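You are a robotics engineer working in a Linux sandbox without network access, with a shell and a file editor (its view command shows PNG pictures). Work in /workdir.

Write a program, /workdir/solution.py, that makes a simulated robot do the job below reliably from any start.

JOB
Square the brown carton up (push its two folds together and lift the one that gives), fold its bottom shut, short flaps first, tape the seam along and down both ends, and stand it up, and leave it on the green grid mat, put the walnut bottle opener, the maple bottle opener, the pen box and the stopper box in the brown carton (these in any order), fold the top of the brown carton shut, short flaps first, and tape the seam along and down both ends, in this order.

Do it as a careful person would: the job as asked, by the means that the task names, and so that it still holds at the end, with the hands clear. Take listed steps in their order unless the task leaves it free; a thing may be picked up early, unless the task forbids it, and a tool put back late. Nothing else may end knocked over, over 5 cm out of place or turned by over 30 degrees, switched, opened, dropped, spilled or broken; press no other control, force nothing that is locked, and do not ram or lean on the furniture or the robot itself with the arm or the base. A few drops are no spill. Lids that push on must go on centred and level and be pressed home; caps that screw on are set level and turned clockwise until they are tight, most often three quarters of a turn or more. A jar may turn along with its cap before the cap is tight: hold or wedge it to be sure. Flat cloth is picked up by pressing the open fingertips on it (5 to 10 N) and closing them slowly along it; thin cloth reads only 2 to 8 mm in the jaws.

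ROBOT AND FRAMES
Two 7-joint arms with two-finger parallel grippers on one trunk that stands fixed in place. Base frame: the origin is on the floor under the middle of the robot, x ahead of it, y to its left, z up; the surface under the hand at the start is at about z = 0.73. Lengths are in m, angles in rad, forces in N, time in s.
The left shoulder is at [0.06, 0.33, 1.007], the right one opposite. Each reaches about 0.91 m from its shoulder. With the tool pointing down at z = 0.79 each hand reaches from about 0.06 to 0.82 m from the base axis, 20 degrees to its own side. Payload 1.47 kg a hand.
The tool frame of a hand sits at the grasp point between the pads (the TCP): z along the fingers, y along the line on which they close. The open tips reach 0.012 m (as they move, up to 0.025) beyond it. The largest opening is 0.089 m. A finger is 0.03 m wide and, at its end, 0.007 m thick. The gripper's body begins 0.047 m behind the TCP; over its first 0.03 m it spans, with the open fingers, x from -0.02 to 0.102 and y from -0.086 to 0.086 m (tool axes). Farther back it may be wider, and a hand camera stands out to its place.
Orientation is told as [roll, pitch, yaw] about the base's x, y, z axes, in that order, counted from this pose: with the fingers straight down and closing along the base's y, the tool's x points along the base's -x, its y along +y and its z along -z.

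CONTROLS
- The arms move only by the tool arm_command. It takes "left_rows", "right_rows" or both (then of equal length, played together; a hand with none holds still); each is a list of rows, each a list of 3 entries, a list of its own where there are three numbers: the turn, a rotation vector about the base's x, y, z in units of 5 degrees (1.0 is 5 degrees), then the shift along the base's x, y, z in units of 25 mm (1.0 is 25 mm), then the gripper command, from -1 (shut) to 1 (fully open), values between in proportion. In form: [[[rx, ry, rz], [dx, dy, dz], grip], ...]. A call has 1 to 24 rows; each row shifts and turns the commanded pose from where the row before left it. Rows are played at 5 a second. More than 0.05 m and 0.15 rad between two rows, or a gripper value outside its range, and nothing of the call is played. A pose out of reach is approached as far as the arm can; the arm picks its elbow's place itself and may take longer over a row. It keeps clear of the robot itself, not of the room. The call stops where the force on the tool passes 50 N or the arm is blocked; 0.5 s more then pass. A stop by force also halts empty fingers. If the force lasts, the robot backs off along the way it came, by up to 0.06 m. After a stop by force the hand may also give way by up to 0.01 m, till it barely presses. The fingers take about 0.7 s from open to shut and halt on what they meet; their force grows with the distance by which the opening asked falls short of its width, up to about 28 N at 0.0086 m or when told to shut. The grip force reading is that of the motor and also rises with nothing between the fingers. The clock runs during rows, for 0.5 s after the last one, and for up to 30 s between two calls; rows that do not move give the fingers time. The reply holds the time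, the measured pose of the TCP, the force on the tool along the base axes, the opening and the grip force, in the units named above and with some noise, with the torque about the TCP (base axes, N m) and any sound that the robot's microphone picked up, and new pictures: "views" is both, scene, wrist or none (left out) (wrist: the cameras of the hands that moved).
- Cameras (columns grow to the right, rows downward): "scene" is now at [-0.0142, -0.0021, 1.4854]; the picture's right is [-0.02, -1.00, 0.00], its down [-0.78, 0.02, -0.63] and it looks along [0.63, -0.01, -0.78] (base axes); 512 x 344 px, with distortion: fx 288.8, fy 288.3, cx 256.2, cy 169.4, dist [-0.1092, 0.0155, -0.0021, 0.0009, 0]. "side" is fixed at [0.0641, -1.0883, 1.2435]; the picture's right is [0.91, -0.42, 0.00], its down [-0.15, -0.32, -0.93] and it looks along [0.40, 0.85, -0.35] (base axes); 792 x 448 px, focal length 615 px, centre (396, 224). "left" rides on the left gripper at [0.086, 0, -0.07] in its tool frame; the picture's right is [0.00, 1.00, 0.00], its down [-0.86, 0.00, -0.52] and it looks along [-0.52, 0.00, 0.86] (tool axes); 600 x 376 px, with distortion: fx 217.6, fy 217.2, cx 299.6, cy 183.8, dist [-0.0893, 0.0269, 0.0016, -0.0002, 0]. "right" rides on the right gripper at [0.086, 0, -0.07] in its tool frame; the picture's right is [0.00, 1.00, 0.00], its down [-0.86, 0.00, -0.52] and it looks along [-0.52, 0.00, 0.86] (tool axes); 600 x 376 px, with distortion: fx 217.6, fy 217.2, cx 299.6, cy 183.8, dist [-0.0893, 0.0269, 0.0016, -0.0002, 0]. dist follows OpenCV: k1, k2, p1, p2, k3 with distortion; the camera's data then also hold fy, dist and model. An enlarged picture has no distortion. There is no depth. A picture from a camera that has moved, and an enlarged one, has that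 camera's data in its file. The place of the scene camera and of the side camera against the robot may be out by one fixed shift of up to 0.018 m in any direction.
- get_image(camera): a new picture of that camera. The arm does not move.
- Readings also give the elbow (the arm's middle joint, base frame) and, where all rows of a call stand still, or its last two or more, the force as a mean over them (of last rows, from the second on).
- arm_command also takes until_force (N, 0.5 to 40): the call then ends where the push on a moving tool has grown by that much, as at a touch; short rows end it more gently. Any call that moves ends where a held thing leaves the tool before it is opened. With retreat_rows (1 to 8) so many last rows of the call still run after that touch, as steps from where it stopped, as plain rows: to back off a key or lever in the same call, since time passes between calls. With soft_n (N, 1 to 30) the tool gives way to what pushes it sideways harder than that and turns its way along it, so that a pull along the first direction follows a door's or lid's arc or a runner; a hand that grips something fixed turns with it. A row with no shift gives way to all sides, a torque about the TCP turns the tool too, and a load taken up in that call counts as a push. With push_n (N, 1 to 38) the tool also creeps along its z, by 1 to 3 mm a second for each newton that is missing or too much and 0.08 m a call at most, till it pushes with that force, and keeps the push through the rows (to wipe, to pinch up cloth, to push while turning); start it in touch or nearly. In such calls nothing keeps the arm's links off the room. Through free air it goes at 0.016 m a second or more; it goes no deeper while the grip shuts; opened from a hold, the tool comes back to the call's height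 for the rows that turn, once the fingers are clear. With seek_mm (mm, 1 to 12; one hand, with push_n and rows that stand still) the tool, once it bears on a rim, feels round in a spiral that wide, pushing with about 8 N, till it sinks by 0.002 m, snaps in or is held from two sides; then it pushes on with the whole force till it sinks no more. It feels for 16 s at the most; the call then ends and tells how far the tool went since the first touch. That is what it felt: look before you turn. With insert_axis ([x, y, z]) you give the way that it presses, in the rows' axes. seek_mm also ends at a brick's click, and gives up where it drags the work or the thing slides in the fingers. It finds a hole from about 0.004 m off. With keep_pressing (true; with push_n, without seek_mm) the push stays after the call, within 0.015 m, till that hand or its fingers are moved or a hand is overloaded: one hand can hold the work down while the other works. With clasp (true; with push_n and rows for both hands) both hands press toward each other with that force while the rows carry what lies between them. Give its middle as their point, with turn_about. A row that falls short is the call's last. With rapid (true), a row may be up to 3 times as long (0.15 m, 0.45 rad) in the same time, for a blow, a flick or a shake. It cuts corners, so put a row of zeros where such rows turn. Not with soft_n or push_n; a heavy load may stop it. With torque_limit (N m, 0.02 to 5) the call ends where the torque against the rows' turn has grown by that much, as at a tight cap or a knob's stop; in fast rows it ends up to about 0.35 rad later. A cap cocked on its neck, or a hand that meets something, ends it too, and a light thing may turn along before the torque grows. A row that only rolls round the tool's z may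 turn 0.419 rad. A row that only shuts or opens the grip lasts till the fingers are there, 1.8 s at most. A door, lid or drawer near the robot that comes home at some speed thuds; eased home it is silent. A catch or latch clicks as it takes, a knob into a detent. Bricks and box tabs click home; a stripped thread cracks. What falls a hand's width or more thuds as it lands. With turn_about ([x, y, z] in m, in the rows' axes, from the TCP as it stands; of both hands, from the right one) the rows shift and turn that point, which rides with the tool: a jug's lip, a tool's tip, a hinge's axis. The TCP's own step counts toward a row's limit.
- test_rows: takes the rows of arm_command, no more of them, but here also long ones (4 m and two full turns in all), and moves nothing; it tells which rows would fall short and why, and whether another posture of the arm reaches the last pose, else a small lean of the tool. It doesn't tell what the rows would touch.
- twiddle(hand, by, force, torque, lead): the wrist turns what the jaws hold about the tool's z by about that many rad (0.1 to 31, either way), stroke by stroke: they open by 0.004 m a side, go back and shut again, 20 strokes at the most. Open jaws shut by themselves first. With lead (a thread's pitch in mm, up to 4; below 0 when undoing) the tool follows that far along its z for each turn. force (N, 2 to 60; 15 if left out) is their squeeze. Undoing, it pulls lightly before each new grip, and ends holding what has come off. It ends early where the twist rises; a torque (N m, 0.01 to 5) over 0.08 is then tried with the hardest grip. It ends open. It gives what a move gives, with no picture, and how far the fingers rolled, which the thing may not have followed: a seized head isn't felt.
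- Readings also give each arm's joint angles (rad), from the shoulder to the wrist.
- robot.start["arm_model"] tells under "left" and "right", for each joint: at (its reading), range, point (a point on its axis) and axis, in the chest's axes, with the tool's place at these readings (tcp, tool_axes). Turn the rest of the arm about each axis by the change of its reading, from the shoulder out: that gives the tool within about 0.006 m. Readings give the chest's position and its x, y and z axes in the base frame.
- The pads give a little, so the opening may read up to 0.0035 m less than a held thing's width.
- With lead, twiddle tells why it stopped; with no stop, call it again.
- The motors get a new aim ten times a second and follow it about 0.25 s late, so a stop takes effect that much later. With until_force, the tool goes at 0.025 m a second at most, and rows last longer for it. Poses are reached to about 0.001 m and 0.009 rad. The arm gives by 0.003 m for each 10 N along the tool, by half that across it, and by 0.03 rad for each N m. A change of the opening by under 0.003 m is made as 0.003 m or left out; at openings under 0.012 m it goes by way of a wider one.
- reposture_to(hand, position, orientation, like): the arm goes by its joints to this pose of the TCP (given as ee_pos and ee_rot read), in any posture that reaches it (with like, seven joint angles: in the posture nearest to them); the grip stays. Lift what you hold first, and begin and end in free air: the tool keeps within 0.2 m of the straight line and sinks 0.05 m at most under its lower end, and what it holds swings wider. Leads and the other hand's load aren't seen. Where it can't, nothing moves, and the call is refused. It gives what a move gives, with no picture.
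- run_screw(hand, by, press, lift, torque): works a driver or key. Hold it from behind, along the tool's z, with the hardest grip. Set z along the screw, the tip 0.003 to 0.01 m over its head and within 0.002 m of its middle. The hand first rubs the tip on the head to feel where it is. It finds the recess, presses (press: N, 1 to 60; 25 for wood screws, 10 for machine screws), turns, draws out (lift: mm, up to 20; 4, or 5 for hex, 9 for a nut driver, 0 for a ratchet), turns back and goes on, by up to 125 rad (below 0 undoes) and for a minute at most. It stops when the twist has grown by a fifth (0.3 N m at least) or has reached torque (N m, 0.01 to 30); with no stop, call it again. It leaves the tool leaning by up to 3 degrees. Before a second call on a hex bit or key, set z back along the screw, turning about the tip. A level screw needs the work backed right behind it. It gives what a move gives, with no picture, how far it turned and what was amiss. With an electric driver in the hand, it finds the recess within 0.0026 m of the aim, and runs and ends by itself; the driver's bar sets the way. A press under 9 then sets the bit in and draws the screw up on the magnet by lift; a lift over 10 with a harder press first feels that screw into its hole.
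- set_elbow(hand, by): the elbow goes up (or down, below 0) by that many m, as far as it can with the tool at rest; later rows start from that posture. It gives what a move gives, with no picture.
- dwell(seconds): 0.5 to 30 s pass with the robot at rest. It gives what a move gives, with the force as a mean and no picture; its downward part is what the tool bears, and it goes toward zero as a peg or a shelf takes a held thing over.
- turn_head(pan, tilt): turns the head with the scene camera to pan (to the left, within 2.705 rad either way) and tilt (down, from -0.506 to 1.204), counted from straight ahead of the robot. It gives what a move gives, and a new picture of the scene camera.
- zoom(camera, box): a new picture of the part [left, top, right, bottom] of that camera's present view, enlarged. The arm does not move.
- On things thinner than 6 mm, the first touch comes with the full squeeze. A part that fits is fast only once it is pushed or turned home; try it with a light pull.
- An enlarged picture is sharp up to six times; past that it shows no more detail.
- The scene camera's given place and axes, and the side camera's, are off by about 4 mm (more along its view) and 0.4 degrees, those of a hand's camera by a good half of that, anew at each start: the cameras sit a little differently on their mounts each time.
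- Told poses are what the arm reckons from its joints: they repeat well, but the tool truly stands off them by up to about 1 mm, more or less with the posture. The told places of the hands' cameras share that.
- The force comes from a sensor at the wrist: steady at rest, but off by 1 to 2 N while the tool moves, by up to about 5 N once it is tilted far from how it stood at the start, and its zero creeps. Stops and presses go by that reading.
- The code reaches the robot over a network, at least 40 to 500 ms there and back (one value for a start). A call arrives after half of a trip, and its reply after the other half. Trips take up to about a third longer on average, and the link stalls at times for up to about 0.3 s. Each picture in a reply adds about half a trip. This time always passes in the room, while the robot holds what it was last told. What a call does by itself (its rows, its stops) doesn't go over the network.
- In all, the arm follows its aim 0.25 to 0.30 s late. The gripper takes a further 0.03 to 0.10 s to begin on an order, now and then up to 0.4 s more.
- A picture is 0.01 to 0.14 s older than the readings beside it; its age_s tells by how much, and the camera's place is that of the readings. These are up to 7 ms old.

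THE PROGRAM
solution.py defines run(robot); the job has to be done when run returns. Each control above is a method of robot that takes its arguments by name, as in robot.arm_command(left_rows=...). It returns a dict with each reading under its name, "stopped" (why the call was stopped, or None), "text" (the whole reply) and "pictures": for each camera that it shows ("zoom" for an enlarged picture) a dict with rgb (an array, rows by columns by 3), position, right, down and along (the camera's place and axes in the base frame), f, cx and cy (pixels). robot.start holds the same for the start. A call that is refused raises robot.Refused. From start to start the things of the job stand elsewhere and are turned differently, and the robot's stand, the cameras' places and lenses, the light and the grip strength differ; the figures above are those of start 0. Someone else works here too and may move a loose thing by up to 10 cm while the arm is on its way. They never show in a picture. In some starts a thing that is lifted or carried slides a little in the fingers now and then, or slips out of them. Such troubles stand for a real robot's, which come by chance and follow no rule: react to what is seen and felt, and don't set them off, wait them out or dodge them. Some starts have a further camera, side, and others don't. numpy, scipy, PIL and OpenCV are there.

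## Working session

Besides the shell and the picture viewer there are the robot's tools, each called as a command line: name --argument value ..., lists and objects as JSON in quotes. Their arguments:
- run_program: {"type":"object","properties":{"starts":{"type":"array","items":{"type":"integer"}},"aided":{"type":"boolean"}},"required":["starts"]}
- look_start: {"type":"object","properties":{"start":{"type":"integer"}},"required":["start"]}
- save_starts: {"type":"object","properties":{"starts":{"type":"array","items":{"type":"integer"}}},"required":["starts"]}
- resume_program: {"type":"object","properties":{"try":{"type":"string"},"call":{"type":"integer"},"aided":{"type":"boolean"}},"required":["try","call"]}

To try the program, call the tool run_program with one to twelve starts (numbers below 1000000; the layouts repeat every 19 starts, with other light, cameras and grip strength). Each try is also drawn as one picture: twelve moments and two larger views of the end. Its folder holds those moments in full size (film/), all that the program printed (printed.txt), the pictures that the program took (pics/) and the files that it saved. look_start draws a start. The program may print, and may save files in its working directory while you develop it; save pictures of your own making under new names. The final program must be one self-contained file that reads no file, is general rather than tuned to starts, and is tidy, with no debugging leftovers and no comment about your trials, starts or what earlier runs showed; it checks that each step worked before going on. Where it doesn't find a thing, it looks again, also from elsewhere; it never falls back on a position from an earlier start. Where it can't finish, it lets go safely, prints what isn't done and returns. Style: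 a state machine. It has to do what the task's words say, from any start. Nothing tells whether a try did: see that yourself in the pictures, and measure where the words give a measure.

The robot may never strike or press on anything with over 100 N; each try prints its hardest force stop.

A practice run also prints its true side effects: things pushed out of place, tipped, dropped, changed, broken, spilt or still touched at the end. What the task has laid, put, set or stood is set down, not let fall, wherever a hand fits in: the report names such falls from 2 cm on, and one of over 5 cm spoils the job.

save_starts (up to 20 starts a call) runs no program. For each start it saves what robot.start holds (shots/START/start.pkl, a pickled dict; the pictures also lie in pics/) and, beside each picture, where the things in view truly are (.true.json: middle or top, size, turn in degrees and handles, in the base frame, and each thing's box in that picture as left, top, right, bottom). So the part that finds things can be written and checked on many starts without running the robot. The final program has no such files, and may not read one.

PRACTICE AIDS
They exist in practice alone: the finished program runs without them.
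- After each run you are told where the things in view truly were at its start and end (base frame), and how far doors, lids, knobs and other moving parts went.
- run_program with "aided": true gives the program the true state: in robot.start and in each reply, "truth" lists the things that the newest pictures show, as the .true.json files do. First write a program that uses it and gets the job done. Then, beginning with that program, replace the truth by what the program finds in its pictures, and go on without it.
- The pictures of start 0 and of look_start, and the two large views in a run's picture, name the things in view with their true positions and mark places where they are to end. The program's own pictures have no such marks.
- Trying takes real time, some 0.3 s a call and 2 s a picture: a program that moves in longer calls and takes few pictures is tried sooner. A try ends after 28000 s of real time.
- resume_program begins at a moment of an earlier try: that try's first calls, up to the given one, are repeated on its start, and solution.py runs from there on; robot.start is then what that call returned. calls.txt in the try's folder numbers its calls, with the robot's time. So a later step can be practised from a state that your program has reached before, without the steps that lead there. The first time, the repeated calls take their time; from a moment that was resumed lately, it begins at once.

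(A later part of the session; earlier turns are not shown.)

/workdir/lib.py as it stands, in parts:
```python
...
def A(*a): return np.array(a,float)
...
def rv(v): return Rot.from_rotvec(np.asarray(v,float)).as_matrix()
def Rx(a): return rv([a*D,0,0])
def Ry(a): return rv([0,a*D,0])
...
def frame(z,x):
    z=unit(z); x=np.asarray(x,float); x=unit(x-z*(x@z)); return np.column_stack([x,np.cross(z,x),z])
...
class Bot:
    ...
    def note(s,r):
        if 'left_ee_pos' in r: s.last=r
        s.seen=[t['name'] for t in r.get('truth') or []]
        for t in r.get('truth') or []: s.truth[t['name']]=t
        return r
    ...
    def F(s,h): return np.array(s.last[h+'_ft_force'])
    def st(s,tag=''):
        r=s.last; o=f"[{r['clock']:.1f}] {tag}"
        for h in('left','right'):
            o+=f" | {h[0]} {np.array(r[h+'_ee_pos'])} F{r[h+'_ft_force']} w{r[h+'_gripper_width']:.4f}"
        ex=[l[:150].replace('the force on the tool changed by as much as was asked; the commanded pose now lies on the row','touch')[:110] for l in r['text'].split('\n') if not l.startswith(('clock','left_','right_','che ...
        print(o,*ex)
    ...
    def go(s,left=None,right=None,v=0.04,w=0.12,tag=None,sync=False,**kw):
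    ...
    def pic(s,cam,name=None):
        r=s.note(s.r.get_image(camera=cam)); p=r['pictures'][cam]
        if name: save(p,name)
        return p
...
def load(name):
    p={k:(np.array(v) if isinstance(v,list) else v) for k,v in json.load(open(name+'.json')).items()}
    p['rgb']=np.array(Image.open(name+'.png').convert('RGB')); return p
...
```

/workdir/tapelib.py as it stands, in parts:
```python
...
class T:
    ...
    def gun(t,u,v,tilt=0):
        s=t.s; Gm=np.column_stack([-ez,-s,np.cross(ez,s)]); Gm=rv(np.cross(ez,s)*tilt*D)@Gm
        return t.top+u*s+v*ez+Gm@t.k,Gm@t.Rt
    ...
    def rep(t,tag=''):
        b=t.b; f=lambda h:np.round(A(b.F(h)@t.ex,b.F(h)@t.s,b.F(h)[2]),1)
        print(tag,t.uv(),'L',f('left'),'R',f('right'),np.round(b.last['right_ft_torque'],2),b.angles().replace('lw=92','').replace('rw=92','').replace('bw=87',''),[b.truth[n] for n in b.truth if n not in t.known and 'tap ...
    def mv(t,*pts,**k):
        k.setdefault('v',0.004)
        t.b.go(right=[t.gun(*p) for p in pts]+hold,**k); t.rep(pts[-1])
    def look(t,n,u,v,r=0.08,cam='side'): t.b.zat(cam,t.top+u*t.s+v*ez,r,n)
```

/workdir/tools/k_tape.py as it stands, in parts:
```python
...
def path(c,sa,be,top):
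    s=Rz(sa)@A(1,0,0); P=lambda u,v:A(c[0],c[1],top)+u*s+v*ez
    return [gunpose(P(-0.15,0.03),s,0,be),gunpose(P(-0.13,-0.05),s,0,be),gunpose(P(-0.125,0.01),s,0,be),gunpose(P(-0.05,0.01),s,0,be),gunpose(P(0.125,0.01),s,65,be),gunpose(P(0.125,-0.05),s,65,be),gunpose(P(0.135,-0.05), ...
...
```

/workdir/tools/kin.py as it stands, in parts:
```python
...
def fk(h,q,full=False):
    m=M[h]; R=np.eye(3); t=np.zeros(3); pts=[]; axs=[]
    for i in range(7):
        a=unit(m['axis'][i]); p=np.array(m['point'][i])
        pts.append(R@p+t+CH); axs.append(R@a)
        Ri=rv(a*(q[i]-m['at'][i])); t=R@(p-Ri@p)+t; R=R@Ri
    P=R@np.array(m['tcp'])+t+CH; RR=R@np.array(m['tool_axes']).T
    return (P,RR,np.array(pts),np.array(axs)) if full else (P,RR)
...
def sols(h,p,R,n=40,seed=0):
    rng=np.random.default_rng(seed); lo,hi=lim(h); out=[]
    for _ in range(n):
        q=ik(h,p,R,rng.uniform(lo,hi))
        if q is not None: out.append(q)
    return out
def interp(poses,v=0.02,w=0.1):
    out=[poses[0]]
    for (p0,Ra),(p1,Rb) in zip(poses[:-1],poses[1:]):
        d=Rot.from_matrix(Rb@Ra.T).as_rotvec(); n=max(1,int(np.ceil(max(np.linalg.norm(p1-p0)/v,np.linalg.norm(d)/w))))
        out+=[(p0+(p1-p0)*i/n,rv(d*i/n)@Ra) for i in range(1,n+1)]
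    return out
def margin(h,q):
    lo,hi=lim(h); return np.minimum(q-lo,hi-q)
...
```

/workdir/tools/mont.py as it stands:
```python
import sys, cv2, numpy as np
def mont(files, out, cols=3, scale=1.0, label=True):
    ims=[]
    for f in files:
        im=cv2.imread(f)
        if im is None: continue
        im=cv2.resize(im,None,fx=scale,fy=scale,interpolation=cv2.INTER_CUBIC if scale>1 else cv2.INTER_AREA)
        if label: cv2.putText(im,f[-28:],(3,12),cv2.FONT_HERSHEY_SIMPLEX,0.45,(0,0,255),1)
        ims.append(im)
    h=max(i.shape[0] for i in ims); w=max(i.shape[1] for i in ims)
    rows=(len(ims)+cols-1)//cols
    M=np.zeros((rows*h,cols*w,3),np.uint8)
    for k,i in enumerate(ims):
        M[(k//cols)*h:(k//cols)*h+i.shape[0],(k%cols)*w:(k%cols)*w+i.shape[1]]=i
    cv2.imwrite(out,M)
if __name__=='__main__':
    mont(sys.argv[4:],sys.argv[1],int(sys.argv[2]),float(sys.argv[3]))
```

```bash
cd /workdir; cat > tools/k_cross.py <<'E'
import sys; sys.path.insert(0,'/workdir/tools')
from kin import *
ez=A(0,0,1); ex=A(1,0,0); ey=A(0,1,0)
def seg(a,b,r,n=6): return np.c_[a+(b-a)*np.linspace(0,1,n)[:,None],np.full(n,r)]
def balls(h,q):
    T,R,p,a=fk(h,q,True); sg=1 if h=='right' else -1
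    f0=p[4]-sg*a[4]*0.3425
    return np.vstack([seg(p[0],p[2],0.065),seg(p[3],f0,0.06,3),seg(f0,p[4],0.052,9),seg(p[5],p[6],0.058,3),seg(p[6],T-0.07*R[:,2],0.05,4),seg(T+R@A(0.086,0,-0.07),T+R@A(0.04,0,-0.13),0.02,2)])
def clear(a,b): return (np.linalg.norm(a[:,None,:3]-b[None,:,:3],axis=2)-a[:,None,3]-b[None,:,3]).min()
def gunpose(P,tilt,be,cam=1):
    s=ey; Rt=frame(A(np.sin(be*D),0,-np.cos(be*D)),A(cam,0,0)); pt=A(-0.055,-0.017,0.005); roller=A(0.141,-0.051,0)
    Gm=np.column_stack([-ez,-s,np.cross(ez,s)]); Gm=rv(np.cross(ez,s)*tilt*D)@Gm
    g=np.vstack([seg(P+Gm@(A(-0.153,-0.017,0)-roller),P+Gm@(A(-0.02,-0.017,0)-roller),0.018),[[*(P+Gm@(A(0.036,0.009,0)-roller)),0.06]]])
    return P+Gm@(pt-roller),Gm@Rt,g
if __name__=='__main__':
  for c in(A(0.565,-0.15,0.904),A(0.565,-0.15,0.826),A(0.5,-0.1,0.904)):
    Ls=[]
    for lx,ly in((0,0),(15,0),(0,15),(15,15),(25,0),(0,-10),(20,-15)):
        R=Ry(-lx)@Rx(-ly)@frame(-ez,-ey)
        for q in sols('left',c+0.012*ez+0.0*ey,R,n=10):
            if margin('left',q).min()>0.15: Ls.append((lx,ly,q,balls('left',q)))
    for be in(15,0,-20):
        res=[]
        p,R,g=gunpose(c+0.125*ey-0.04*ez,55,be)
        for q in sols('right',p,R,n=25):
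            if margin('right',q).min()<0.15: continue
            B=np.vstack([balls('right',q),g])
            if (B[:,2]-B[:,3]).min()<0.75: continue
            for lx,ly,ql,Bl in Ls: res.append((clear(B,Bl),lx,ly,q,ql))
        res.sort(key=lambda r:-r[0]); seen=set()
        print(c,be)
        for cl,lx,ly,q,ql in res:
            if (lx,ly) in seen: continue
            seen.add((lx,ly))
            if len(seen)<4 or (lx,ly)==(0,0): print('  ',round(cl,3),lx,ly,np.round(q,2),np.round(fk('right',q,True)[2][3],2),np.round(ql,2),np.round(fk('left',ql,True)[2][3],2))
E
python3 tools/k_cross.py
```

```text
[ 0.565 -0.15   0.904] 15
   0.069 25 0 [ 1.42  1.75 -2.31  0.87 -2.07 -1.11  0.05] [ 0.14 -0.04  0.99] [-1.75 -0.77  2.37  1.44  0.25  0.8  -0.86] [0.14 0.11 1.19]
   0.063 15 0 [ 1.42  1.75 -2.31  0.87 -2.07 -1.11  0.05] [ 0.14 -0.04  0.99] [ 1.09  0.75 -0.43  1.24  0.12  1.01 -0.83] [0.19 0.13 1.19]
   0.047 15 15 [ 1.42  1.75 -2.31  0.87 -2.07 -1.11  0.05] [ 0.14 -0.04  0.99] [-1.85 -0.7   2.43  1.5   0.64  0.78 -1.21] [0.15 0.13 1.21]
   -0.012 0 0 [ 1.42  1.75 -2.31  0.87 -2.07 -1.11  0.05] [ 0.14 -0.04  0.99] [ 0.91  1.   -0.4   0.72  0.33  1.47 -0.92] [0.24 0.13 1.13]
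[ 0.565 -0.15   0.904] 0
   0.054 25 0 [-1.43 -1.22  2.16  1.47  1.91 -0.68  1.49] [ 0.06 -0.04  1.08] [ 1.17  0.67 -0.45  1.44 -0.08  0.79 -0.68] [0.17 0.14 1.21]
   0.047 15 15 [-1.43 -1.22  2.16  1.47  1.91 -0.68  1.49] [ 0.06 -0.04  1.08] [ 1.09  0.61 -0.42  1.52  0.38  0.71 -1.08] [0.18 0.16 1.22]
   0.045 0 15 [-1.43 -1.22  2.16  1.47  1.91 -0.68  1.49] [ 0.06 -0.04  1.08] [ 0.97  0.76 -0.42  1.2   0.55  1.11 -1.12] [0.21 0.15 1.19]
   0.032 0 0 [-0.08  1.25  1.43  2.01 -2.82  1.87 -2.26] [ 0.34 -0.3   1.09] [ 0.91  1.   -0.4   0.72  0.33  1.47 -0.92] [0.24 0.13 1.13]
[ 0.565 -0.15   0.904] -20
   0.068 25 0 [ 1.48  1.02 -0.66  1.85  0.9  -1.11  2.23] [ 0.12 -0.06  1.13] [ 0.12  1.06  1.29  1.35 -1.44  1.37 -0.14] [0.31 0.25 1.14]
   0.068 15 0 [-1.82 -0.94  2.68  1.82  0.84 -1.21  2.1 ] [ 0.15 -0.08  1.14] [ 0.18  1.13  1.33  1.16 -1.32  1.47 -0.28] [0.32 0.23 1.12]
   0.053 0 0 [ 1.48  1.02 -0.66  1.85  0.9  -1.11  2.23] [ 0.12 -0.06  1.13] [ 0.41  1.24  1.34  0.66 -1.19  1.7  -0.52] [0.3  0.17 1.09]
[ 0.565 -0.15   0.826] 15
   0.073 20 -15 [ 1.43  1.89 -2.29  0.86 -2.08 -1.08  0.19] [ 0.14 -0.05  0.95] [ 1.11  0.99 -0.41  1.04 -0.1   1.14 -0.6 ] [0.2  0.1  1.13]
   0.069 25 0 [ 1.43  1.89 -2.29  0.86 -2.08 -1.08  0.19] [ 0.14 -0.05  0.95] [ 1.18  0.78 -0.46  1.5  -0.03  0.63 -0.66] [0.17 0.12 1.18]
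   0.068 15 0 [ 1.43  1.89 -2.29  0.86 -2.08 -1.08  0.19] [ 0.14 -0.05  0.95] [-1.91 -0.89  2.52  1.32  0.36  0.88 -0.94] [0.17 0.1  1.16]
   0.056 0 0 [ 1.43  1.89 -2.29  0.86 -2.08 -1.08  0.19] [ 0.14 -0.05  0.95] [ 0.95  1.01 -0.39  0.93  0.34  1.26 -0.95] [0.24 0.12 1.12]
[ 0.565 -0.15   0.826] 0
   0.069 25 0 [-1.46 -1.39  2.21  1.42  1.92 -0.71  1.63] [ 0.07 -0.03  1.03] [ 0.12  1.14  1.21  1.41 -1.53  1.26 -0.06] [0.33 0.25 1.11]
   0.068 20 -15 [-1.46 -1.39  2.21  1.42  1.92 -0.71  1.63] [ 0.07 -0.03  1.03] [ 0.43  1.24  1.15  0.96 -1.45  1.6  -0.22] [0.3  0.17 1.08]
   0.068 15 0 [-1.46 -1.39  2.21  1.42  1.92 -0.71  1.63] [ 0.07 -0.03  1.03] [ 1.1   0.83 -0.42  1.33  0.15  0.85 -0.83] [0.19 0.12 1.17]
   0.057 0 0 [-1.46 -1.39  2.21  1.42  1.92 -0.71  1.63] [ 0.07 -0.03  1.03] [ 0.3   1.32  1.32  0.87 -1.22  1.54 -0.44] [0.32 0.2  1.07]
[ 0.565 -0.15   0.826] -20
   0.069 25 0 [-1.43 -0.89  2.27  1.99 -2.21  0.99 -0.94] [ 0.06 -0.08  1.17] [ 0.12  1.14  1.21  1.41 -1.53  1.26 -0.06] [0.33 0.25 1.11]
   0.068 15 0 [-1.15 -1.4   1.83  1.92 -2.01  0.53 -0.63] [-0.01 -0.04  1.04] [ 1.1   0.83 -0.42  1.33  0.15  0.85 -0.83] [0.19 0.12 1.17]
   0.067 0 0 [ 1.    0.61 -0.07  2.05 -2.48  1.36 -1.25] [ 0.18 -0.15  1.22] [ 0.3   1.32  1.32  0.87 -1.22  1.54 -0.44] [0.32 0.2  1.07]
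[ 0.5   -0.1    0.904] 15
   0.05 15 0 [ 1.98  0.91 -1.12  1.69 -0.87  0.82 -2.1 ] [ 0.01 -0.09  1.17] [ 1.16  0.43 -0.39  1.72 -0.04  0.84 -0.72] [0.14 0.18 1.25]
   0.046 25 0 [ 1.98  0.91 -1.12  1.69 -0.87  0.82 -2.1 ] [ 0.01 -0.09  1.17] [-0.15  0.96  1.44  1.75 -1.43  1.35  0.03] [0.31 0.31 1.17]
   0.045 0 15 [ 1.98  0.91 -1.12  1.69 -0.87  0.82 -2.1 ] [ 0.01 -0.09  1.17] [ 1.06  0.44 -0.41  1.69  0.47  0.92 -1.14] [0.16 0.19 1.25]
   0.02 0 0 [ 1.98  0.91 -1.12  1.69 -0.87  0.82 -2.1 ] [ 0.01 -0.09  1.17] [ 1.07  0.57 -0.4   1.45  0.23  1.17 -0.93] [0.17 0.17 1.23]
[ 0.5   -0.1    0.904] 0
   0.069 25 0 [-1.39 -1.24  2.22  1.26  2.11 -0.85  1.24] [ 0.05 -0.04  1.07] [ 1.21  0.38 -0.39  1.85 -0.3   0.67 -0.5 ] [0.13 0.19 1.26]
   0.068 15 0 [ 2.13  1.09 -1.37  1.88 -1.09  0.48 -1.8 ] [-0.04 -0.08  1.13] [ 1.16  0.43 -0.39  1.72 -0.04  0.84 -0.72] [0.14 0.18 1.25]
   0.057 0 0 [ 2.13  1.09 -1.37  1.88 -1.09  0.48 -1.8 ] [-0.04 -0.08  1.13] [ 1.07  0.57 -0.4   1.45  0.23  1.17 -0.93] [0.17 0.17 1.23]
[ 0.5   -0.1    0.904] -20
   0.086 20 -15 [-0.96 -1.33  1.66  1.94 -1.83  0.36 -0.92] [-0.06 -0.07  1.07] [ 1.18  0.56 -0.34  1.51 -0.29  1.11 -0.51] [0.15 0.15 1.23]
   0.073 0 -10 [ 0.34  0.6   0.83  2.1  -2.56  1.56 -1.69] [ 0.23 -0.23  1.23] [ 0.16  1.12  1.4   1.16 -1.14  1.77 -0.29] [0.32 0.24 1.13]
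   0.069 25 0 [-1.33 -0.61  2.33  2.02 -2.13  1.03 -1.26] [ 0.05 -0.13  1.23] [-0.15  0.96  1.44  1.75 -1.43  1.35  0.03] [0.31 0.31 1.17]
   0.067 0 0 [-0.96 -1.33  1.66  1.94 -1.83  0.36 -0.92] [-0.06 -0.07  1.07] [ 1.07  0.57 -0.4   1.45  0.23  1.17 -0.93] [0.17 0.17 1.23]
```

```bash
cd /workdir; cat > solution.py <<'E'
import sys; sys.path.insert(0,'/workdir')
from tapelib import *
def run(robot):
    t=T(robot); b=t.b; b.pic('scene'); s=t.s
    J=lambda:print('   J',b.last['left_joint angles'],b.last['left_elbow'],b.last['right_joint angles'],b.last['right_elbow'])
    b.cmd['right']=t.gun(0,0.011,10)
    RL=lambda a,c=0:rv(-s*a*D)@rv(-t.ex*c*D)@frame(-ez,-s)
    b.go(left=[(A(0.5,0.3,1.15),RL(30,20),1),(A(0.56,0.1,1.27),RL(60,20),1)],tag='park'); J()
    t.mv((0.04,0.01,35)); t.mv((0.085,0.007,55)); J()
    r=b.note(robot.set_elbow(hand='right',by=-0.1)); b.st('elbow'); J(); t.rep()
    b.go(left=[(t.top-0.01*s+0.22*ez,RL(50,10),1),(t.top-0.01*s+0.04*ez,RL(20))],tag='over'); J()
    for z in(0.02,0.016,0.012,0.009,0.006):
        b.go(left=[(t.top-0.01*s+z*ez,)]+hold,v=0.004); t.rep('L')
        if b.F('left')[2]>10: break
    t.look('h0',0.05,0.1,0.25); b.pic('left','h1')
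    t.mv((0.106,0.007,55))
    t.mv((0.116,0.007,55)); t.mv((0.122,0.002,55)); t.mv((0.122,-0.008,55))
    for u in(0.12,0.118,0.116):
        t.mv((u,-0.008,55))
        if b.F('right')@s>3: break
    t.mv((u,-0.03,55)); t.mv((u,-0.05,55)); J()
    b.pic('left','h2'); b.pic('scene','h3')
E
```

```text
(no output)
```

resume_program --try "025_start0" --call 125 --aided true

```text
start 0: the program ran to its end; ended at 356 s after 26 calls; force stops 0; side effects: tape gun is still touched; picture: runs/028_start0/film.png
truly, at the start (base frame, m): brown carton middle [0.532, -0.108, 0.732], turned -69.0 degrees; green grid mat top [0.588, -0.16, 0.73], turned -90.0 degrees; walnut bottle opener middle [0.511, 0.105, 0.741], turned 102.0 degrees; brown carton inside top [0.493, -0.123, 0.808], turned -69.0 degrees; maple bottle opener middle [0.489, 0.262, 0.741], turned -11.0 degrees; pen box middle [0.639, 0.276, 0.743], turned 44.0 degrees; stopper box middle [0.688, 0.111, 0.749], turned 45.0 degrees; brown carton back bottom flap middle [0.506, -0.279, 0.741], turned to 0.0 degrees (shut 90.0, open 0.0); brown carton right bottom flap middle [0.522, -0.31, 0.734], turned to -0.0 degrees (shut 90.0, open 0.0); brown carton back wall middle [0.586, -0.247, 0.741], turned to 178.0 degrees (shut 90.0, open 0.0); brown carton front bottom flap middle [0.452, -0.139, 0.732], turned to 0.0 degrees (shut 90.0, open 0.0); brown carton left bottom flap middle [0.443, -0.105, 0.738], turned to 0.0 degrees (shut 90.0, open 0.0); brown carton right wall middle [0.599, -0.28, 0.734], turned to 2.0 degrees (shut 90.0, open 0.0); brown carton left wall middle [0.52, -0.075, 0.738], turned to 2.0 degrees (shut 90.0, open 0.0); brown carton back top flap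 middle [0.667, -0.216, 0.741], turned to 0.0 degrees (shut 90.0, open 0.0); brown carton right top flap middle [0.676, -0.25, 0.734], turned to -0.0 degrees (shut 90.0, open 0.0)
truly, at the end (base frame, m): brown carton middle [0.448, -0.155, 0.854], turned -97.0 degrees; walnut bottle opener middle [0.511, 0.105, 0.741], turned 102.0 degrees; brown carton inside top [0.525, -0.164, 0.896], turned -97.0 degrees; maple bottle opener middle [0.489, 0.262, 0.741], turned -11.0 degrees; pen box middle [0.639, 0.276, 0.743], turned 44.0 degrees; stopper box middle [0.688, 0.111, 0.749], turned 45.0 degrees; red tape gun middle [0.553, 0.033, 1.011], turned -96.0 degrees; brown carton left bottom flap middle [0.535, -0.088, 0.898], turned to 89.9 degrees (shut 90.0, open 0.0); brown carton left wall middle [0.538, -0.05, 0.854], turned to 92.3 degrees (shut 90.0, open 0.0); brown carton back bottom flap middle [0.564, -0.162, 0.902], turned to 90.2 degrees (shut 90.0, open 0.0); brown carton front bottom flap middle [0.486, -0.159, 0.902], turned to 90.2 degrees (shut 90.0, open 0.0); brown carton right bottom flap middle [0.515, -0.234, 0.898], turned to 89.9 degrees (shut 90.0, open 0.0); brown carton left top flap middle [0.538, -0.049, 0.771], turned to -1.1 degrees (shut 90.0, open 0.0); brown carton back wall middle [0.602, -0.167, 0.854], turned to 87.7 degrees (shut 90.0, open 0.0); brown carton right wall middle [0.512, -0.272, 0.854], turned to 92.3 degrees (shut 90.0, open 0.0); brown carton back top flap middle [0.6, -0.167, 0.768], turned to 1.9 degrees (shut 90.0, open 0.0)
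truly, parts that move: brown carton back bottom flap turns from 90 (shut) to 0 (open) degrees: 0 at the start, 0 to 90.2 on the way, 90.2 at the end; brown carton right bottom flap turns from 90 (shut) to 0 (open) degrees: -0 at the start, -0 to 90 on the way, 89.9 at the end; brown carton back wall turns from 90 (shut) to 0 (open) degrees: 178 at the start, 87.6 to 178 on the way, 87.7 at the end; brown carton front bottom flap turns from 90 (shut) to 0 (open) degrees: 0 at the start, 0 to 90.3 on the way, 90.2 at the end; brown carton left bottom flap turns from 90 (shut) to 0 (open) degrees: 0 at the start, 0 to 90 on the way, 89.9 at the end; brown carton right wall turns from 90 (shut) to 0 (open) degrees: 2 at the start, 2 to 92.4 on the way, 92.3 at the end; brown carton left wall turns from 90 (shut) to 0 (open) degrees: 2 at the start, 2 to 92.4 on the way, 92.3 at the end; brown carton back top flap turns from 90 (shut) to 0 (open) degrees: 0 at the start, 0 to 2.3 on the way, 1.9 at the end
bf=89  c=[[0.448, -0.155, 0.854], -97.0, 90] []
   off left [0.0056 0.0352 0.2305]
L [81.1 11.2] L [-0.2  0.7 -0.1] R [ 0.5 -0.2 -0.2] [-0.28  0.2   0.03] bbf=90 btf=1  fbf=90 ftf=1? lbf=89 ltf=-1  rbf=89  c=[[0.448, -0.155, 0.854], -97.0, 90] []
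   off left [0.0056 0.0352 0.2335]
L [81.1 11.2] L [-0.1  0.6 -0.1] R [ 0.6 -0.1 -0.3] [-0.29  0.18  0.02] bbf=90 btf=1  fbf=90 ftf=1? lbf=89 ltf=-1  rbf=89  c=[[0.448, -0.155, 0.854], -97.0, 90] []
(0.106, 0.007, 55) [102.8  11.2] L [ 0.1  0.7 -0.3] R [ 0.4  0.6 -0.1] [-0.2   0.19  0.01] bbf=90 btf=1  fbf=90 ftf=1? lbf=89 ltf=-1  rbf=89  c=[[0.448, -0.155, 0.854], -97.0, 90] []
(0.116, 0.007, 55) [112.1  11.4] L [-0.1  0.6 -0.5] R [ 0.5 -0.  -0.4] [-0.21  0.21 -0.01] bbf=90 btf=1  fbf=90 ftf=1? lbf=89 ltf=-1  rbf=89  c=[[0.448, -0.155, 0.854], -97.0, 90] []
   off right [ 0.0016 -0.0068  0.0059]
(0.122, 0.002, 55) [112.5  10.9] L [-0.1  0.6 -0.4] R [0.3 0.1 0.4] [-0.39  0.14  0.02] bbf=90 btf=1  fbf=90 ftf=1? lbf=89 ltf=-1  rbf=89  c=[[0.448, -0.155, 0.854], -97.0, 90] []
   off right [ 0.0014 -0.0066  0.0154]
(0.122, -0.008, 55) [112.1  11. ] L [-0.2  0.7 -0.4] R [0.6 0.7 1.9] [-0.49  0.16  0.03] bbf=90 btf=1  fbf=90 ftf=1? lbf=89 ltf=-1  rbf=89  c=[[0.448, -0.155, 0.854], -97.0, 90] []
   off right [ 0.0019 -0.0059  0.0156]
(0.12, -0.008, 55) [110.8  11.2] L [-0.1  0.6 -0.3] R [0.3 0.1 0.7] [-0.47  0.11  0.02] bbf=90 btf=1  fbf=90 ftf=1? lbf=89 ltf=-1  rbf=89  c=[[0.448, -0.155, 0.854], -97.0, 90] []
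   off right [ 0.0017 -0.0059  0.0154]
(0.118, -0.008, 55) [108.9  11. ] L [-0.1  0.6 -0.3] R [0.6 1.  2.3] [-0.51  0.17  0.04] bbf=90 btf=1  fbf=90 ftf=1? lbf=89 ltf=-1  rbf=89  c=[[0.448, -0.155, 0.854], -97.0, 90] []
   off right [ 0.0019 -0.006   0.0157]
(0.116, -0.008, 55) [107.   11.1] L [ 0.   0.6 -0.3] R [0.4 0.8 2. ] [-0.45  0.27  0.02] bbf=90 btf=1  fbf=90 ftf=1? lbf=89 ltf=-1  rbf=89  c=[[0.448, -0.155, 0.854], -97.0, 90] []
   off right [ 0.0013 -0.0061  0.0188]
(0.116, -0.03, 55) [103.5  -4.1] L [-0.1  0.5 -0.2] R [0.9 1.4 7.4] [-1.37  0.16  0.07] bbf=90 btf=1  fbf=90 ftf=1? lbf=89 ltf=-1  rbf=89  c=[[0.448, -0.155, 0.854], -97.0, 90] []
   off right [ 0.002  -0.0058  0.019 ]
(0.116, -0.05, 55) [102.7 -22.5] L [ 0.   0.5 -0.4] R [0.7 1.4 8.1] [-1.63  0.11  0.1 ] bbf=90 btf=1  fbf=90 ftf=1? lbf=89 ltf=-1  rbf=89  c=[[0.448, -0.155, 0.854], -97.0, 90] []
   J [0.171, 0.155, 0.733, 1.749, -0.929, 0.611, -0.328] [0.137, 0.2812, 1.29] [0.134, 1.117, 1.386, 1.782, -2.419, 2.1, -2.224] [0.318, -0.243, 1.127]
```

```bash
cd /workdir; d=$(ls -d runs/* | tail -1); python3 tools/mont.py tmp/m1.png 2 0.7 $d/h*.png; tail -1 $d/calls.txt; head -12 $d/printed.txt | cut -c1-250
```

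```text
151 355.9 s get_image
[306.8] park | l [0.5606 0.0998 1.27  ] F[-0.3, 1.0, -0.1] w0.0889 | r [ 0.524  -0.1601  1.1164] F[0.5, -0.4, 3.8] w0.0221
   J [-0.237, -0.417, 0.548, 2.039, 0.77, 0.466, -2.011] [-0.0092, 0.2849, 1.2931] [0.665, -0.435, -0.086, 2.475, -1.74, 0.754, -1.335] [0.0031, -0.38, 1.2949]
(0.04, 0.01, 35) [36.  11.9] L [0.1 0.8 0. ] R [-0.  -0.5  0. ] [-0.17  0.18  0.07] bbf=90 btf=2  fbf=90 ftf=1? lbf=90 ltf=-1  rbf=90  c=[[0.448, -0.155, 0.854], -97.0, 90] []
(0.085, 0.007, 55) [81.1 10.9] L [-0.1  0.7 -0.1] R [ 0.4 -0.2 -0.7] [-0.22  0.15  0.05] bbf=90 btf=1  fbf=90 ftf=1 lbf=90 ltf=-1  rbf=90 ? c=[[0.448, -0.155, 0.854], -97.0, 90] []
   J [-0.234, -0.419, 0.546, 2.042, 0.773, 0.463, -2.016] [-0.0102, 0.285, 1.293] [0.869, 0.375, 0.197, 1.808, -1.611, 1.386, -1.974] [0.1522, -0.2051, 1.2611]
[325.8] elbow | l [0.5602 0.0997 1.27  ] F[0.1, 0.8, -0.1] w0.0889 | r [0.5516 0.0622 1.0539] F[-0.3, 1.0, 0.1] w0.0221
   J [-0.234, -0.419, 0.546, 2.042, 0.773, 0.463, -2.014] [-0.0102, 0.285, 1.293] [0.021, 0.988, 1.454, 1.862, -2.295, 2.051, -2.189] [0.307, -0.273, 1.163]
 [81.9 11.4] L [ 0.   0.8 -0.1] R [-0.4  1.   0.1] [-0.26  0.18 -0.01] bbf=90 btf=1  fbf=90 ftf=1 lbf=89 ltf=-1  rbf=89 ? c=[[0.448, -0.155, 0.854], -97.0, 90] []
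   off left [0.0054 0.0349 0.1996]
[329.0] over | l [ 0.5307 -0.136   1.1436] F[-0.1, 0.7, -0.1] w0.0889 | r [0.5518 0.062  1.0529] F[0.8, 0.4, -0.2] w0.0221 left hand out of reach, approached as far as the arm can: row 8 (row 8: the arm would meet the other arm; shor
   J [0.171, 0.155, 0.735, 1.747, -0.929, 0.613, -0.328] [0.1369, 0.2808, 1.29] [0.023, 0.986, 1.45, 1.862, -2.292, 2.051, -2.19] [0.3061, -0.2722, 1.164]
   off left [0.0056 0.0352 0.2195]
```

View /workdir/tmp/m1.png

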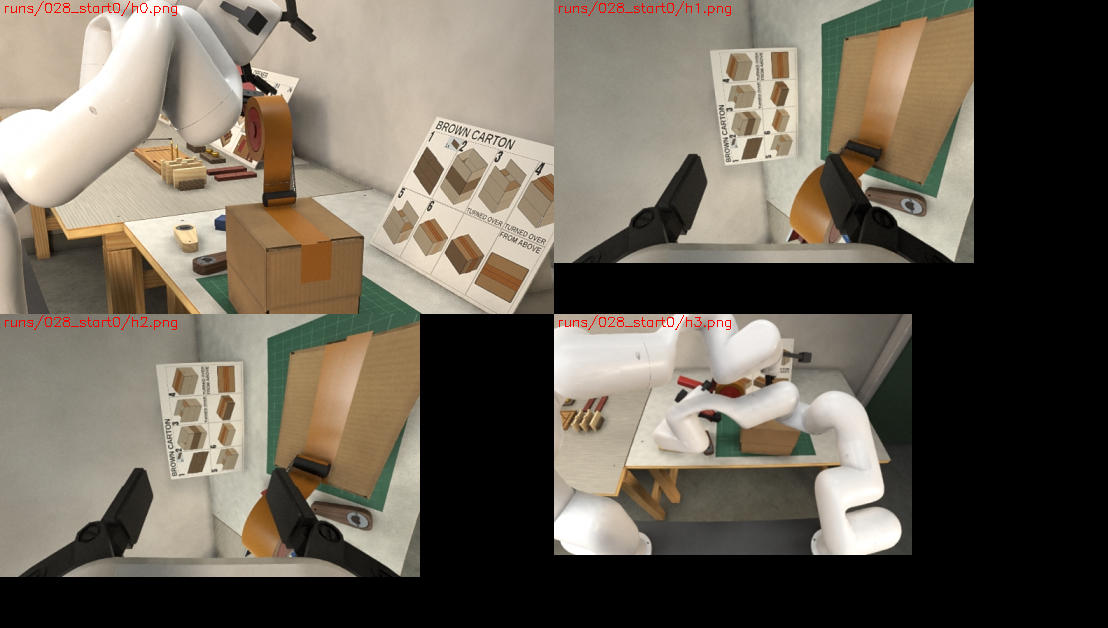

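```bash
cd /workdir
cat > tmp/a.py <<'E'
import sys; sys.path.insert(0,'/workdir/tools')
from k_cross import *
ql=[0.171,0.155,0.735,1.747,-0.929,0.613,-0.328]; qr=[0.023,0.986,1.45,1.862,-2.292,2.051,-2.19]
print('clear at refusal',clear(balls('left',ql),balls('right',qr)))
Q=[[-0.408,0.463,0.119,1.747,0.061,0.689,-0.4],[0.192,-0.682,-0.543,2.396,-2.7,-0.08,-0.799],[0.665,-0.435,-0.086,2.475,-1.74,0.754,-1.335],[0.869,0.375,0.197,1.808,-1.611,1.386,-1.974]]
def trk(h,q,p1,R1):
    q=np.array(q)
    for p,R in interp([fk(h,q),(p1,R1)],0.01,0.04):
        q=ik(h,p,R,q)
        if q is None: return None
    return q
for a,c in zip(Q[1:-1],Q[2:]): print(np.round(trk('right',a,*fk('right',c)),2),c)
print(np.round(trk('left',[-0.234,-0.419,0.546,2.042,0.773,0.463,-2.014],*fk('left',ql)),2),ql)
E
python3 tmp/a.py; cat runs/028_start0/printed.txt | head -12 | tail -4 | cut -c1-400; python3 - <<'E'
import sys; sys.path.insert(0,'/workdir')
from lib import *
# card corners from two starts
for s in(0,2,10):
    c=load(f'/workdir/shots/{s}/pics/000_scene'); print(s,c['position'])
E
python3 tools/mont.py tmp/m1.png 3 1 shots/2/pics/000_scene.png shots/10/pics/000_scene.png shots/16/pics/000_scene.png shots/12/pics/000_scene.png shots/7/pics/000_scene.png shots/13/pics/000_scene.png
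```

```text
clear at refusal -0.004109708801018408
[-0.57 -0.74  0.83  2.47 -1.43  0.11 -1.32] [0.665, -0.435, -0.086, 2.475, -1.74, 0.754, -1.335]
[ 0.89  0.37  0.18  1.81 -1.61  1.38 -1.97] [0.869, 0.375, 0.197, 1.808, -1.611, 1.386, -1.974]
[-1.03 -0.58  1.64  1.8   0.41  0.44 -1.19] [0.171, 0.155, 0.735, 1.747, -0.929, 0.613, -0.328]
   off left [0.0054 0.0349 0.1996]
[329.0] over | l [ 0.5307 -0.136   1.1436] F[-0.1, 0.7, -0.1] w0.0889 | r [0.5518 0.062  1.0529] F[0.8, 0.4, -0.2] w0.0221 left hand out of reach, approached as far as the arm can: row 8 (row 8: the arm would meet the other arm; shor
   J [0.171, 0.155, 0.735, 1.747, -0.929, 0.613, -0.328] [0.1369, 0.2808, 1.29] [0.023, 0.986, 1.45, 1.862, -2.292, 2.051, -2.19] [0.3061, -0.2722, 1.164]
   off left [0.0056 0.0352 0.2195]
0 [-0.0142 -0.0021  1.4854]
2 [-0.0129 -0.0119  1.488 ]
10 [-0.0185  0.0045  1.4804]
```

View /workdir/tmp/m1.png

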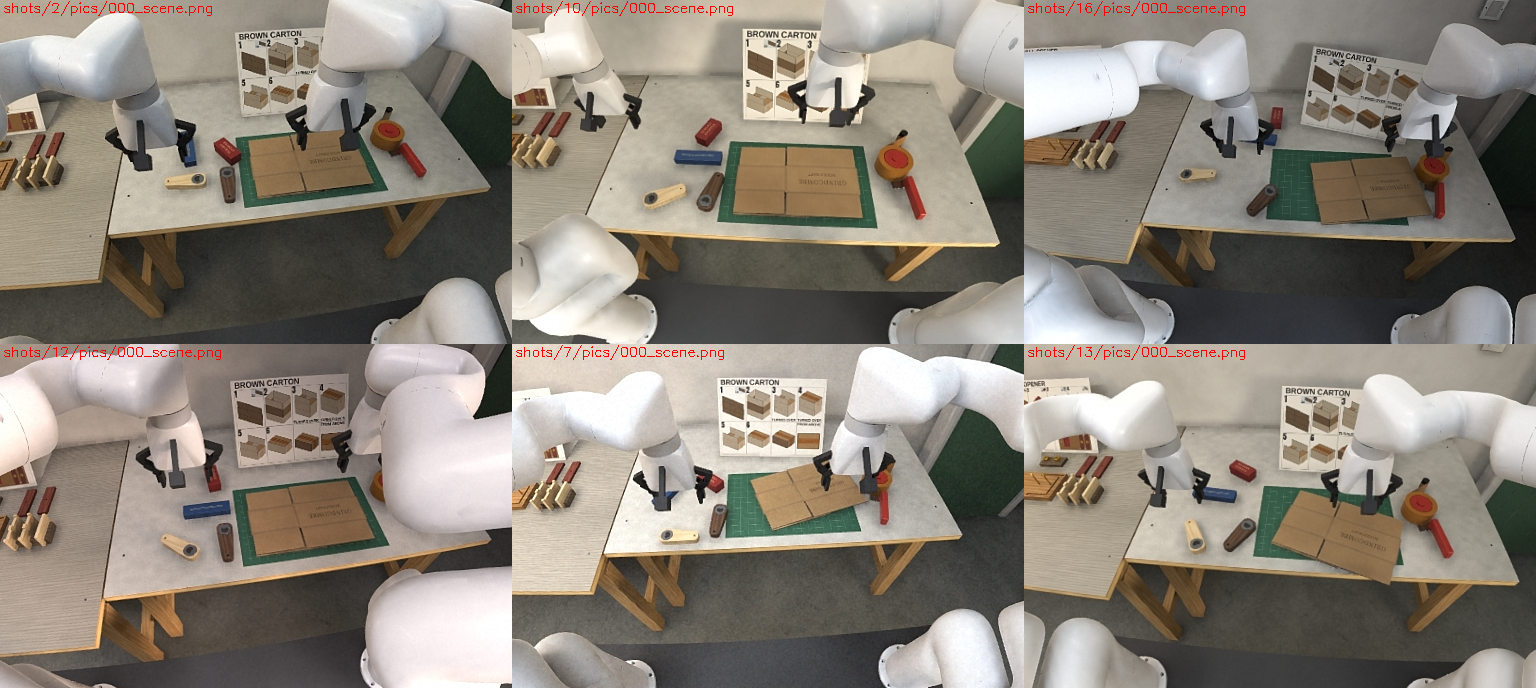

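```bash
cd /workdir; cat > tools/k_cross2.py <<'E'
import sys; sys.path.insert(0,'/workdir/tools')
from k_cross import *
def gp(c,s,u,v,tilt,be,cam,gx=-0.048):
    P=c+u*s+v*ez
    Rt=frame(A(np.sin(be*D),0,-np.cos(be*D)),A(cam,0,0)); pt=A(gx,-0.017,0.005); roller=A(0.141,-0.051,0)
    Gm=np.column_stack([-ez,-s,np.cross(ez,s)]); Gm=rv(np.cross(ez,s)*tilt*D)@Gm
    g=np.vstack([seg(P+Gm@(A(-0.153,-0.017,0)-roller),P+Gm@(A(-0.02,-0.017,0)-roller),0.018),[[*(P+Gm@(A(0.036,0.009,0)-roller)),0.05]]])
    return P+Gm@(pt-roller),Gm@Rt,g
def trk(h,q,p1,R1):
    q=np.array(q); m=9
    for p,R in interp([fk(h,q),(p1,R1)],0.03,0.12)[1:]:
        q1=ik(h,p,R,q,25)
        if q1 is None or np.abs(q1-q).max()>0.9: return None,0
        q=q1; m=min(m,margin(h,q).min())
    return q,m
def trunk(B):  # clearance to own bases and chest column
    o=[]
    for y in(-0.33,0.33): o.append((np.linalg.norm(B[9:,:3]-np.c_[np.full(len(B)-9,0.06),np.full(len(B)-9,y),np.clip(B[9:,2],0.7,1.0)],axis=1)-B[9:,3]-0.07).min())
    return min(o)
WP=[(-0.125,-0.045,-30),(-0.12,0.012,-10),(-0.09,0.012,10),(-0.02,0.012,10),(0.1,0.012,50),(0.125,-0.045,50),(0.135,-0.045,30)]
if __name__=='__main__':
 for c in(A(0.565,-0.15,0.904),A(0.565,-0.15,0.826),A(0.5,-0.12,0.904)):
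  for sa in(90,105,120):
    s=Rz(sa)@ex; n=np.cross(s,ez)
    R2=rv(-s*10*D)@rv(-n*10*D)@frame(-ez,-s)
    q2=ik('left',c+0.012*ez+0.0*s,R2,[1.07,0.57,-0.4,1.45,0.23,1.17,-0.93]); B2=balls('left',q2)
    R1=rv(-n*45*D)@frame(-ez,-s)
    q1=ik('left',c+0.025*ez+0.075*s,R1,[0.6,0.57,0,1.45,0.6,0.8,-1.3]); B1=balls('left',q1)
    for be,cam in((-10,1),(-30,-1)):
        res=[]
        for q0 in sols('right',*gp(c,s,*WP[0],be,cam)[:2],n=14):
            q=q0; mm=margin('right',q).min(); cl=[]; tr=9; zl=9; j6=9
            for i,w in enumerate(WP):
                p,R,g=gp(c,s,*w,be,cam); q,m=trk('right',q,p,R)
                if q is None: break
                mm=min(mm,m); B=balls('right',q); cl.append(clear(np.vstack([B,g]),B1 if i<4 else B2)); tr=min(tr,trunk(B)); zl=min(zl,(B[:,2]-B[:,3]).min()); j6=min(j6,abs(q[5]))
            else: res.append((min(min(cl[4:]),mm/4,tr,zl-0.75),min(cl[:4]),min(cl[4:]),mm,tr,zl,j6,q0,q))
        res.sort(key=lambda r:-r[0])
        print(c,sa,be,len(res),'L',np.round([q1[3],q2[3]],2))
        for r in res[:2]: print('    ',np.round(r[:7],3),np.round(r[7],2),np.round(r[8],2),flush=True)
E
time python3 tools/k_cross2.py
```

```text
[ 0.565 -0.15   0.904] 90 -10 0 L [1.77 1.34]
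[ 0.565 -0.15   0.904] 90 -30 3 L [1.77 1.34]
     [0.014 0.047 0.015 0.054 0.141 0.846 0.322] [ 1.57  1.29 -1.32  2.63 -2.26  1.09 -1.75] [ 2.06  1.87 -1.66  2.05 -2.06  0.32 -2.93]
     [0.    0.047 0.015 0.    0.13  0.861 0.363] [-1.7  -0.85  1.89  2.67 -2.4   1.41 -2.01] [-1.08 -1.81  1.51  2.06 -2.06  0.37 -2.98]
[ 0.565 -0.15   0.904] 105 -10 0 L [1.96 1.33]
[ 0.565 -0.15   0.904] 105 -30 4 L [1.96 1.33]
     [0.012 0.047 0.012 0.179 0.151 0.883 0.779] [-1.89 -1.15  1.9   2.49 -2.56  1.46 -1.64] [-0.91 -1.59  1.67  2.34 -2.35  0.81 -2.73]
     [0.012 0.047 0.012 0.087 0.15  0.883 0.843] [ 1.21  1.04 -1.22  2.5  -2.62  1.52 -1.72] [ 2.22  1.48 -1.45  2.35 -2.36  0.89 -2.82]
[ 0.565 -0.15   0.904] 120 -10 0 L [2.06 1.29]
[ 0.565 -0.15   0.904] 120 -30 5 L [2.06 1.29]
     [0.004 0.01  0.004 0.19  0.147 0.836 1.083] [-2.05 -1.4   1.87  2.26 -2.61  1.56 -1.37] [-0.81 -1.71  1.75  2.57 -2.42  1.09 -2.39]
     [0.004 0.047 0.004 0.027 0.145 0.883 1.353] [ 0.89  0.93 -1.08  2.29 -2.96  1.73 -1.74] [ 2.25  1.15 -1.38  2.62 -2.6   1.41 -2.76]
[ 0.565 -0.15   0.826] 90 -10 2 L [1.79 1.42]
     [0.015 0.055 0.015 0.085 0.125 0.806 0.133] [ 1.5   1.33 -1.23  2.69 -2.61  1.2   1.64] [ 1.98  1.95 -1.67  1.75 -2.74 -0.18  0.98]
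     [0.    0.055 0.015 0.    0.123 0.806 0.134] [-1.56 -1.59  1.93  2.67 -2.56  1.06  1.85] [-1.16 -1.96  1.49  1.75 -2.83 -0.18  1.07]
[ 0.565 -0.15   0.826] 90 -30 0 L [1.79 1.42]
[ 0.565 -0.15   0.826] 105 -10 0 L [1.95 1.41]
[ 0.565 -0.15   0.826] 105 -30 6 L [1.95 1.41]
     [0.012 0.047 0.012 0.11  0.151 0.795 0.771] [-1.86 -1.57  2.03  2.37 -2.22  1.33 -1.47] [-0.91 -1.74  1.83  2.29 -2.1   0.81 -2.78]
     [0.    0.047 0.012 0.    0.151 0.805 1.416] [-1.36  1.14  0.99  2.38  2.3   1.45  3.05] [-0.41  1.03  1.03  2.42  2.65  1.69  1.76]
[ 0.565 -0.15   0.826] 120 -10 4 L [1.96 1.38]
     [0.    0.01  0.004 0.    0.138 0.824 0.592] [ 0.92  1.31 -1.22  2.27 -3.05  1.79  1.69] [ 2.45  1.65 -1.38  2.53 -2.66  0.73  0.8 ]
     [0.    0.01  0.004 0.    0.138 0.824 0.592] [ 0.92  1.31 -1.22  2.27 -3.05  1.79  1.69] [ 2.45  1.65 -1.38  2.53 -2.66  0.73  0.8 ]
[ 0.565 -0.15   0.826] 120 -30 4 L [1.96 1.38]
     [0.004 0.047 0.004 0.099 0.137 0.781 1.055] [-2.   -1.78  1.93  2.15 -2.28  1.43 -1.25] [-0.79 -1.82  1.95  2.49 -2.16  1.07 -2.45]
     [0.004 0.016 0.004 0.035 0.148 0.805 1.451] [ 0.86  1.22 -0.97  2.21 -2.7   1.79 -1.64] [ 2.11  1.24 -1.11  2.56 -2.39  1.53 -2.78]
[ 0.5   -0.12   0.904] 90 -10 0 L [2.06 1.72]
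[ 0.5   -0.12   0.904] 90 -30 0 L [2.06 1.72]
[ 0.5   -0.12   0.904] 105 -10 0 L [2.22 1.71]
[ 0.5   -0.12   0.904] 105 -30 4 L [2.22 1.71]
     [0.01  0.047 0.01  0.071 0.107 0.883 0.616] [ 1.5   1.09 -1.26  2.71 -2.48  1.48 -1.68] [ 2.45  1.63 -1.5   2.38 -2.24  0.65 -2.86]
     [0.001 0.047 0.01  0.003 0.105 0.883 0.663] [-1.67 -1.01  1.88  2.72 -2.51  1.53 -1.73] [-0.69 -1.55  1.66  2.4  -2.24  0.7  -2.92]
[ 0.5   -0.12   0.904] 120 -10 0 L [2.28 1.68]
[ 0.5   -0.12   0.904] 120 -30 5 L [2.28 1.68]
     [ 0.002 -0.002  0.002  0.233  0.115  0.851  0.888] [-1.84 -1.31  1.89  2.51 -2.57  1.62 -1.4 ] [-0.54 -1.68  1.73  2.62 -2.38  0.9  -2.52]
     [0.002 0.047 0.002 0.066 0.108 0.883 1.113] [ 1.13  0.9  -1.16  2.54 -2.87  1.79 -1.73] [ 2.55  1.27 -1.42  2.66 -2.45  1.17 -2.8 ]
real	0m6.811s
user	0m6.926s
sys	0m0.059s
```

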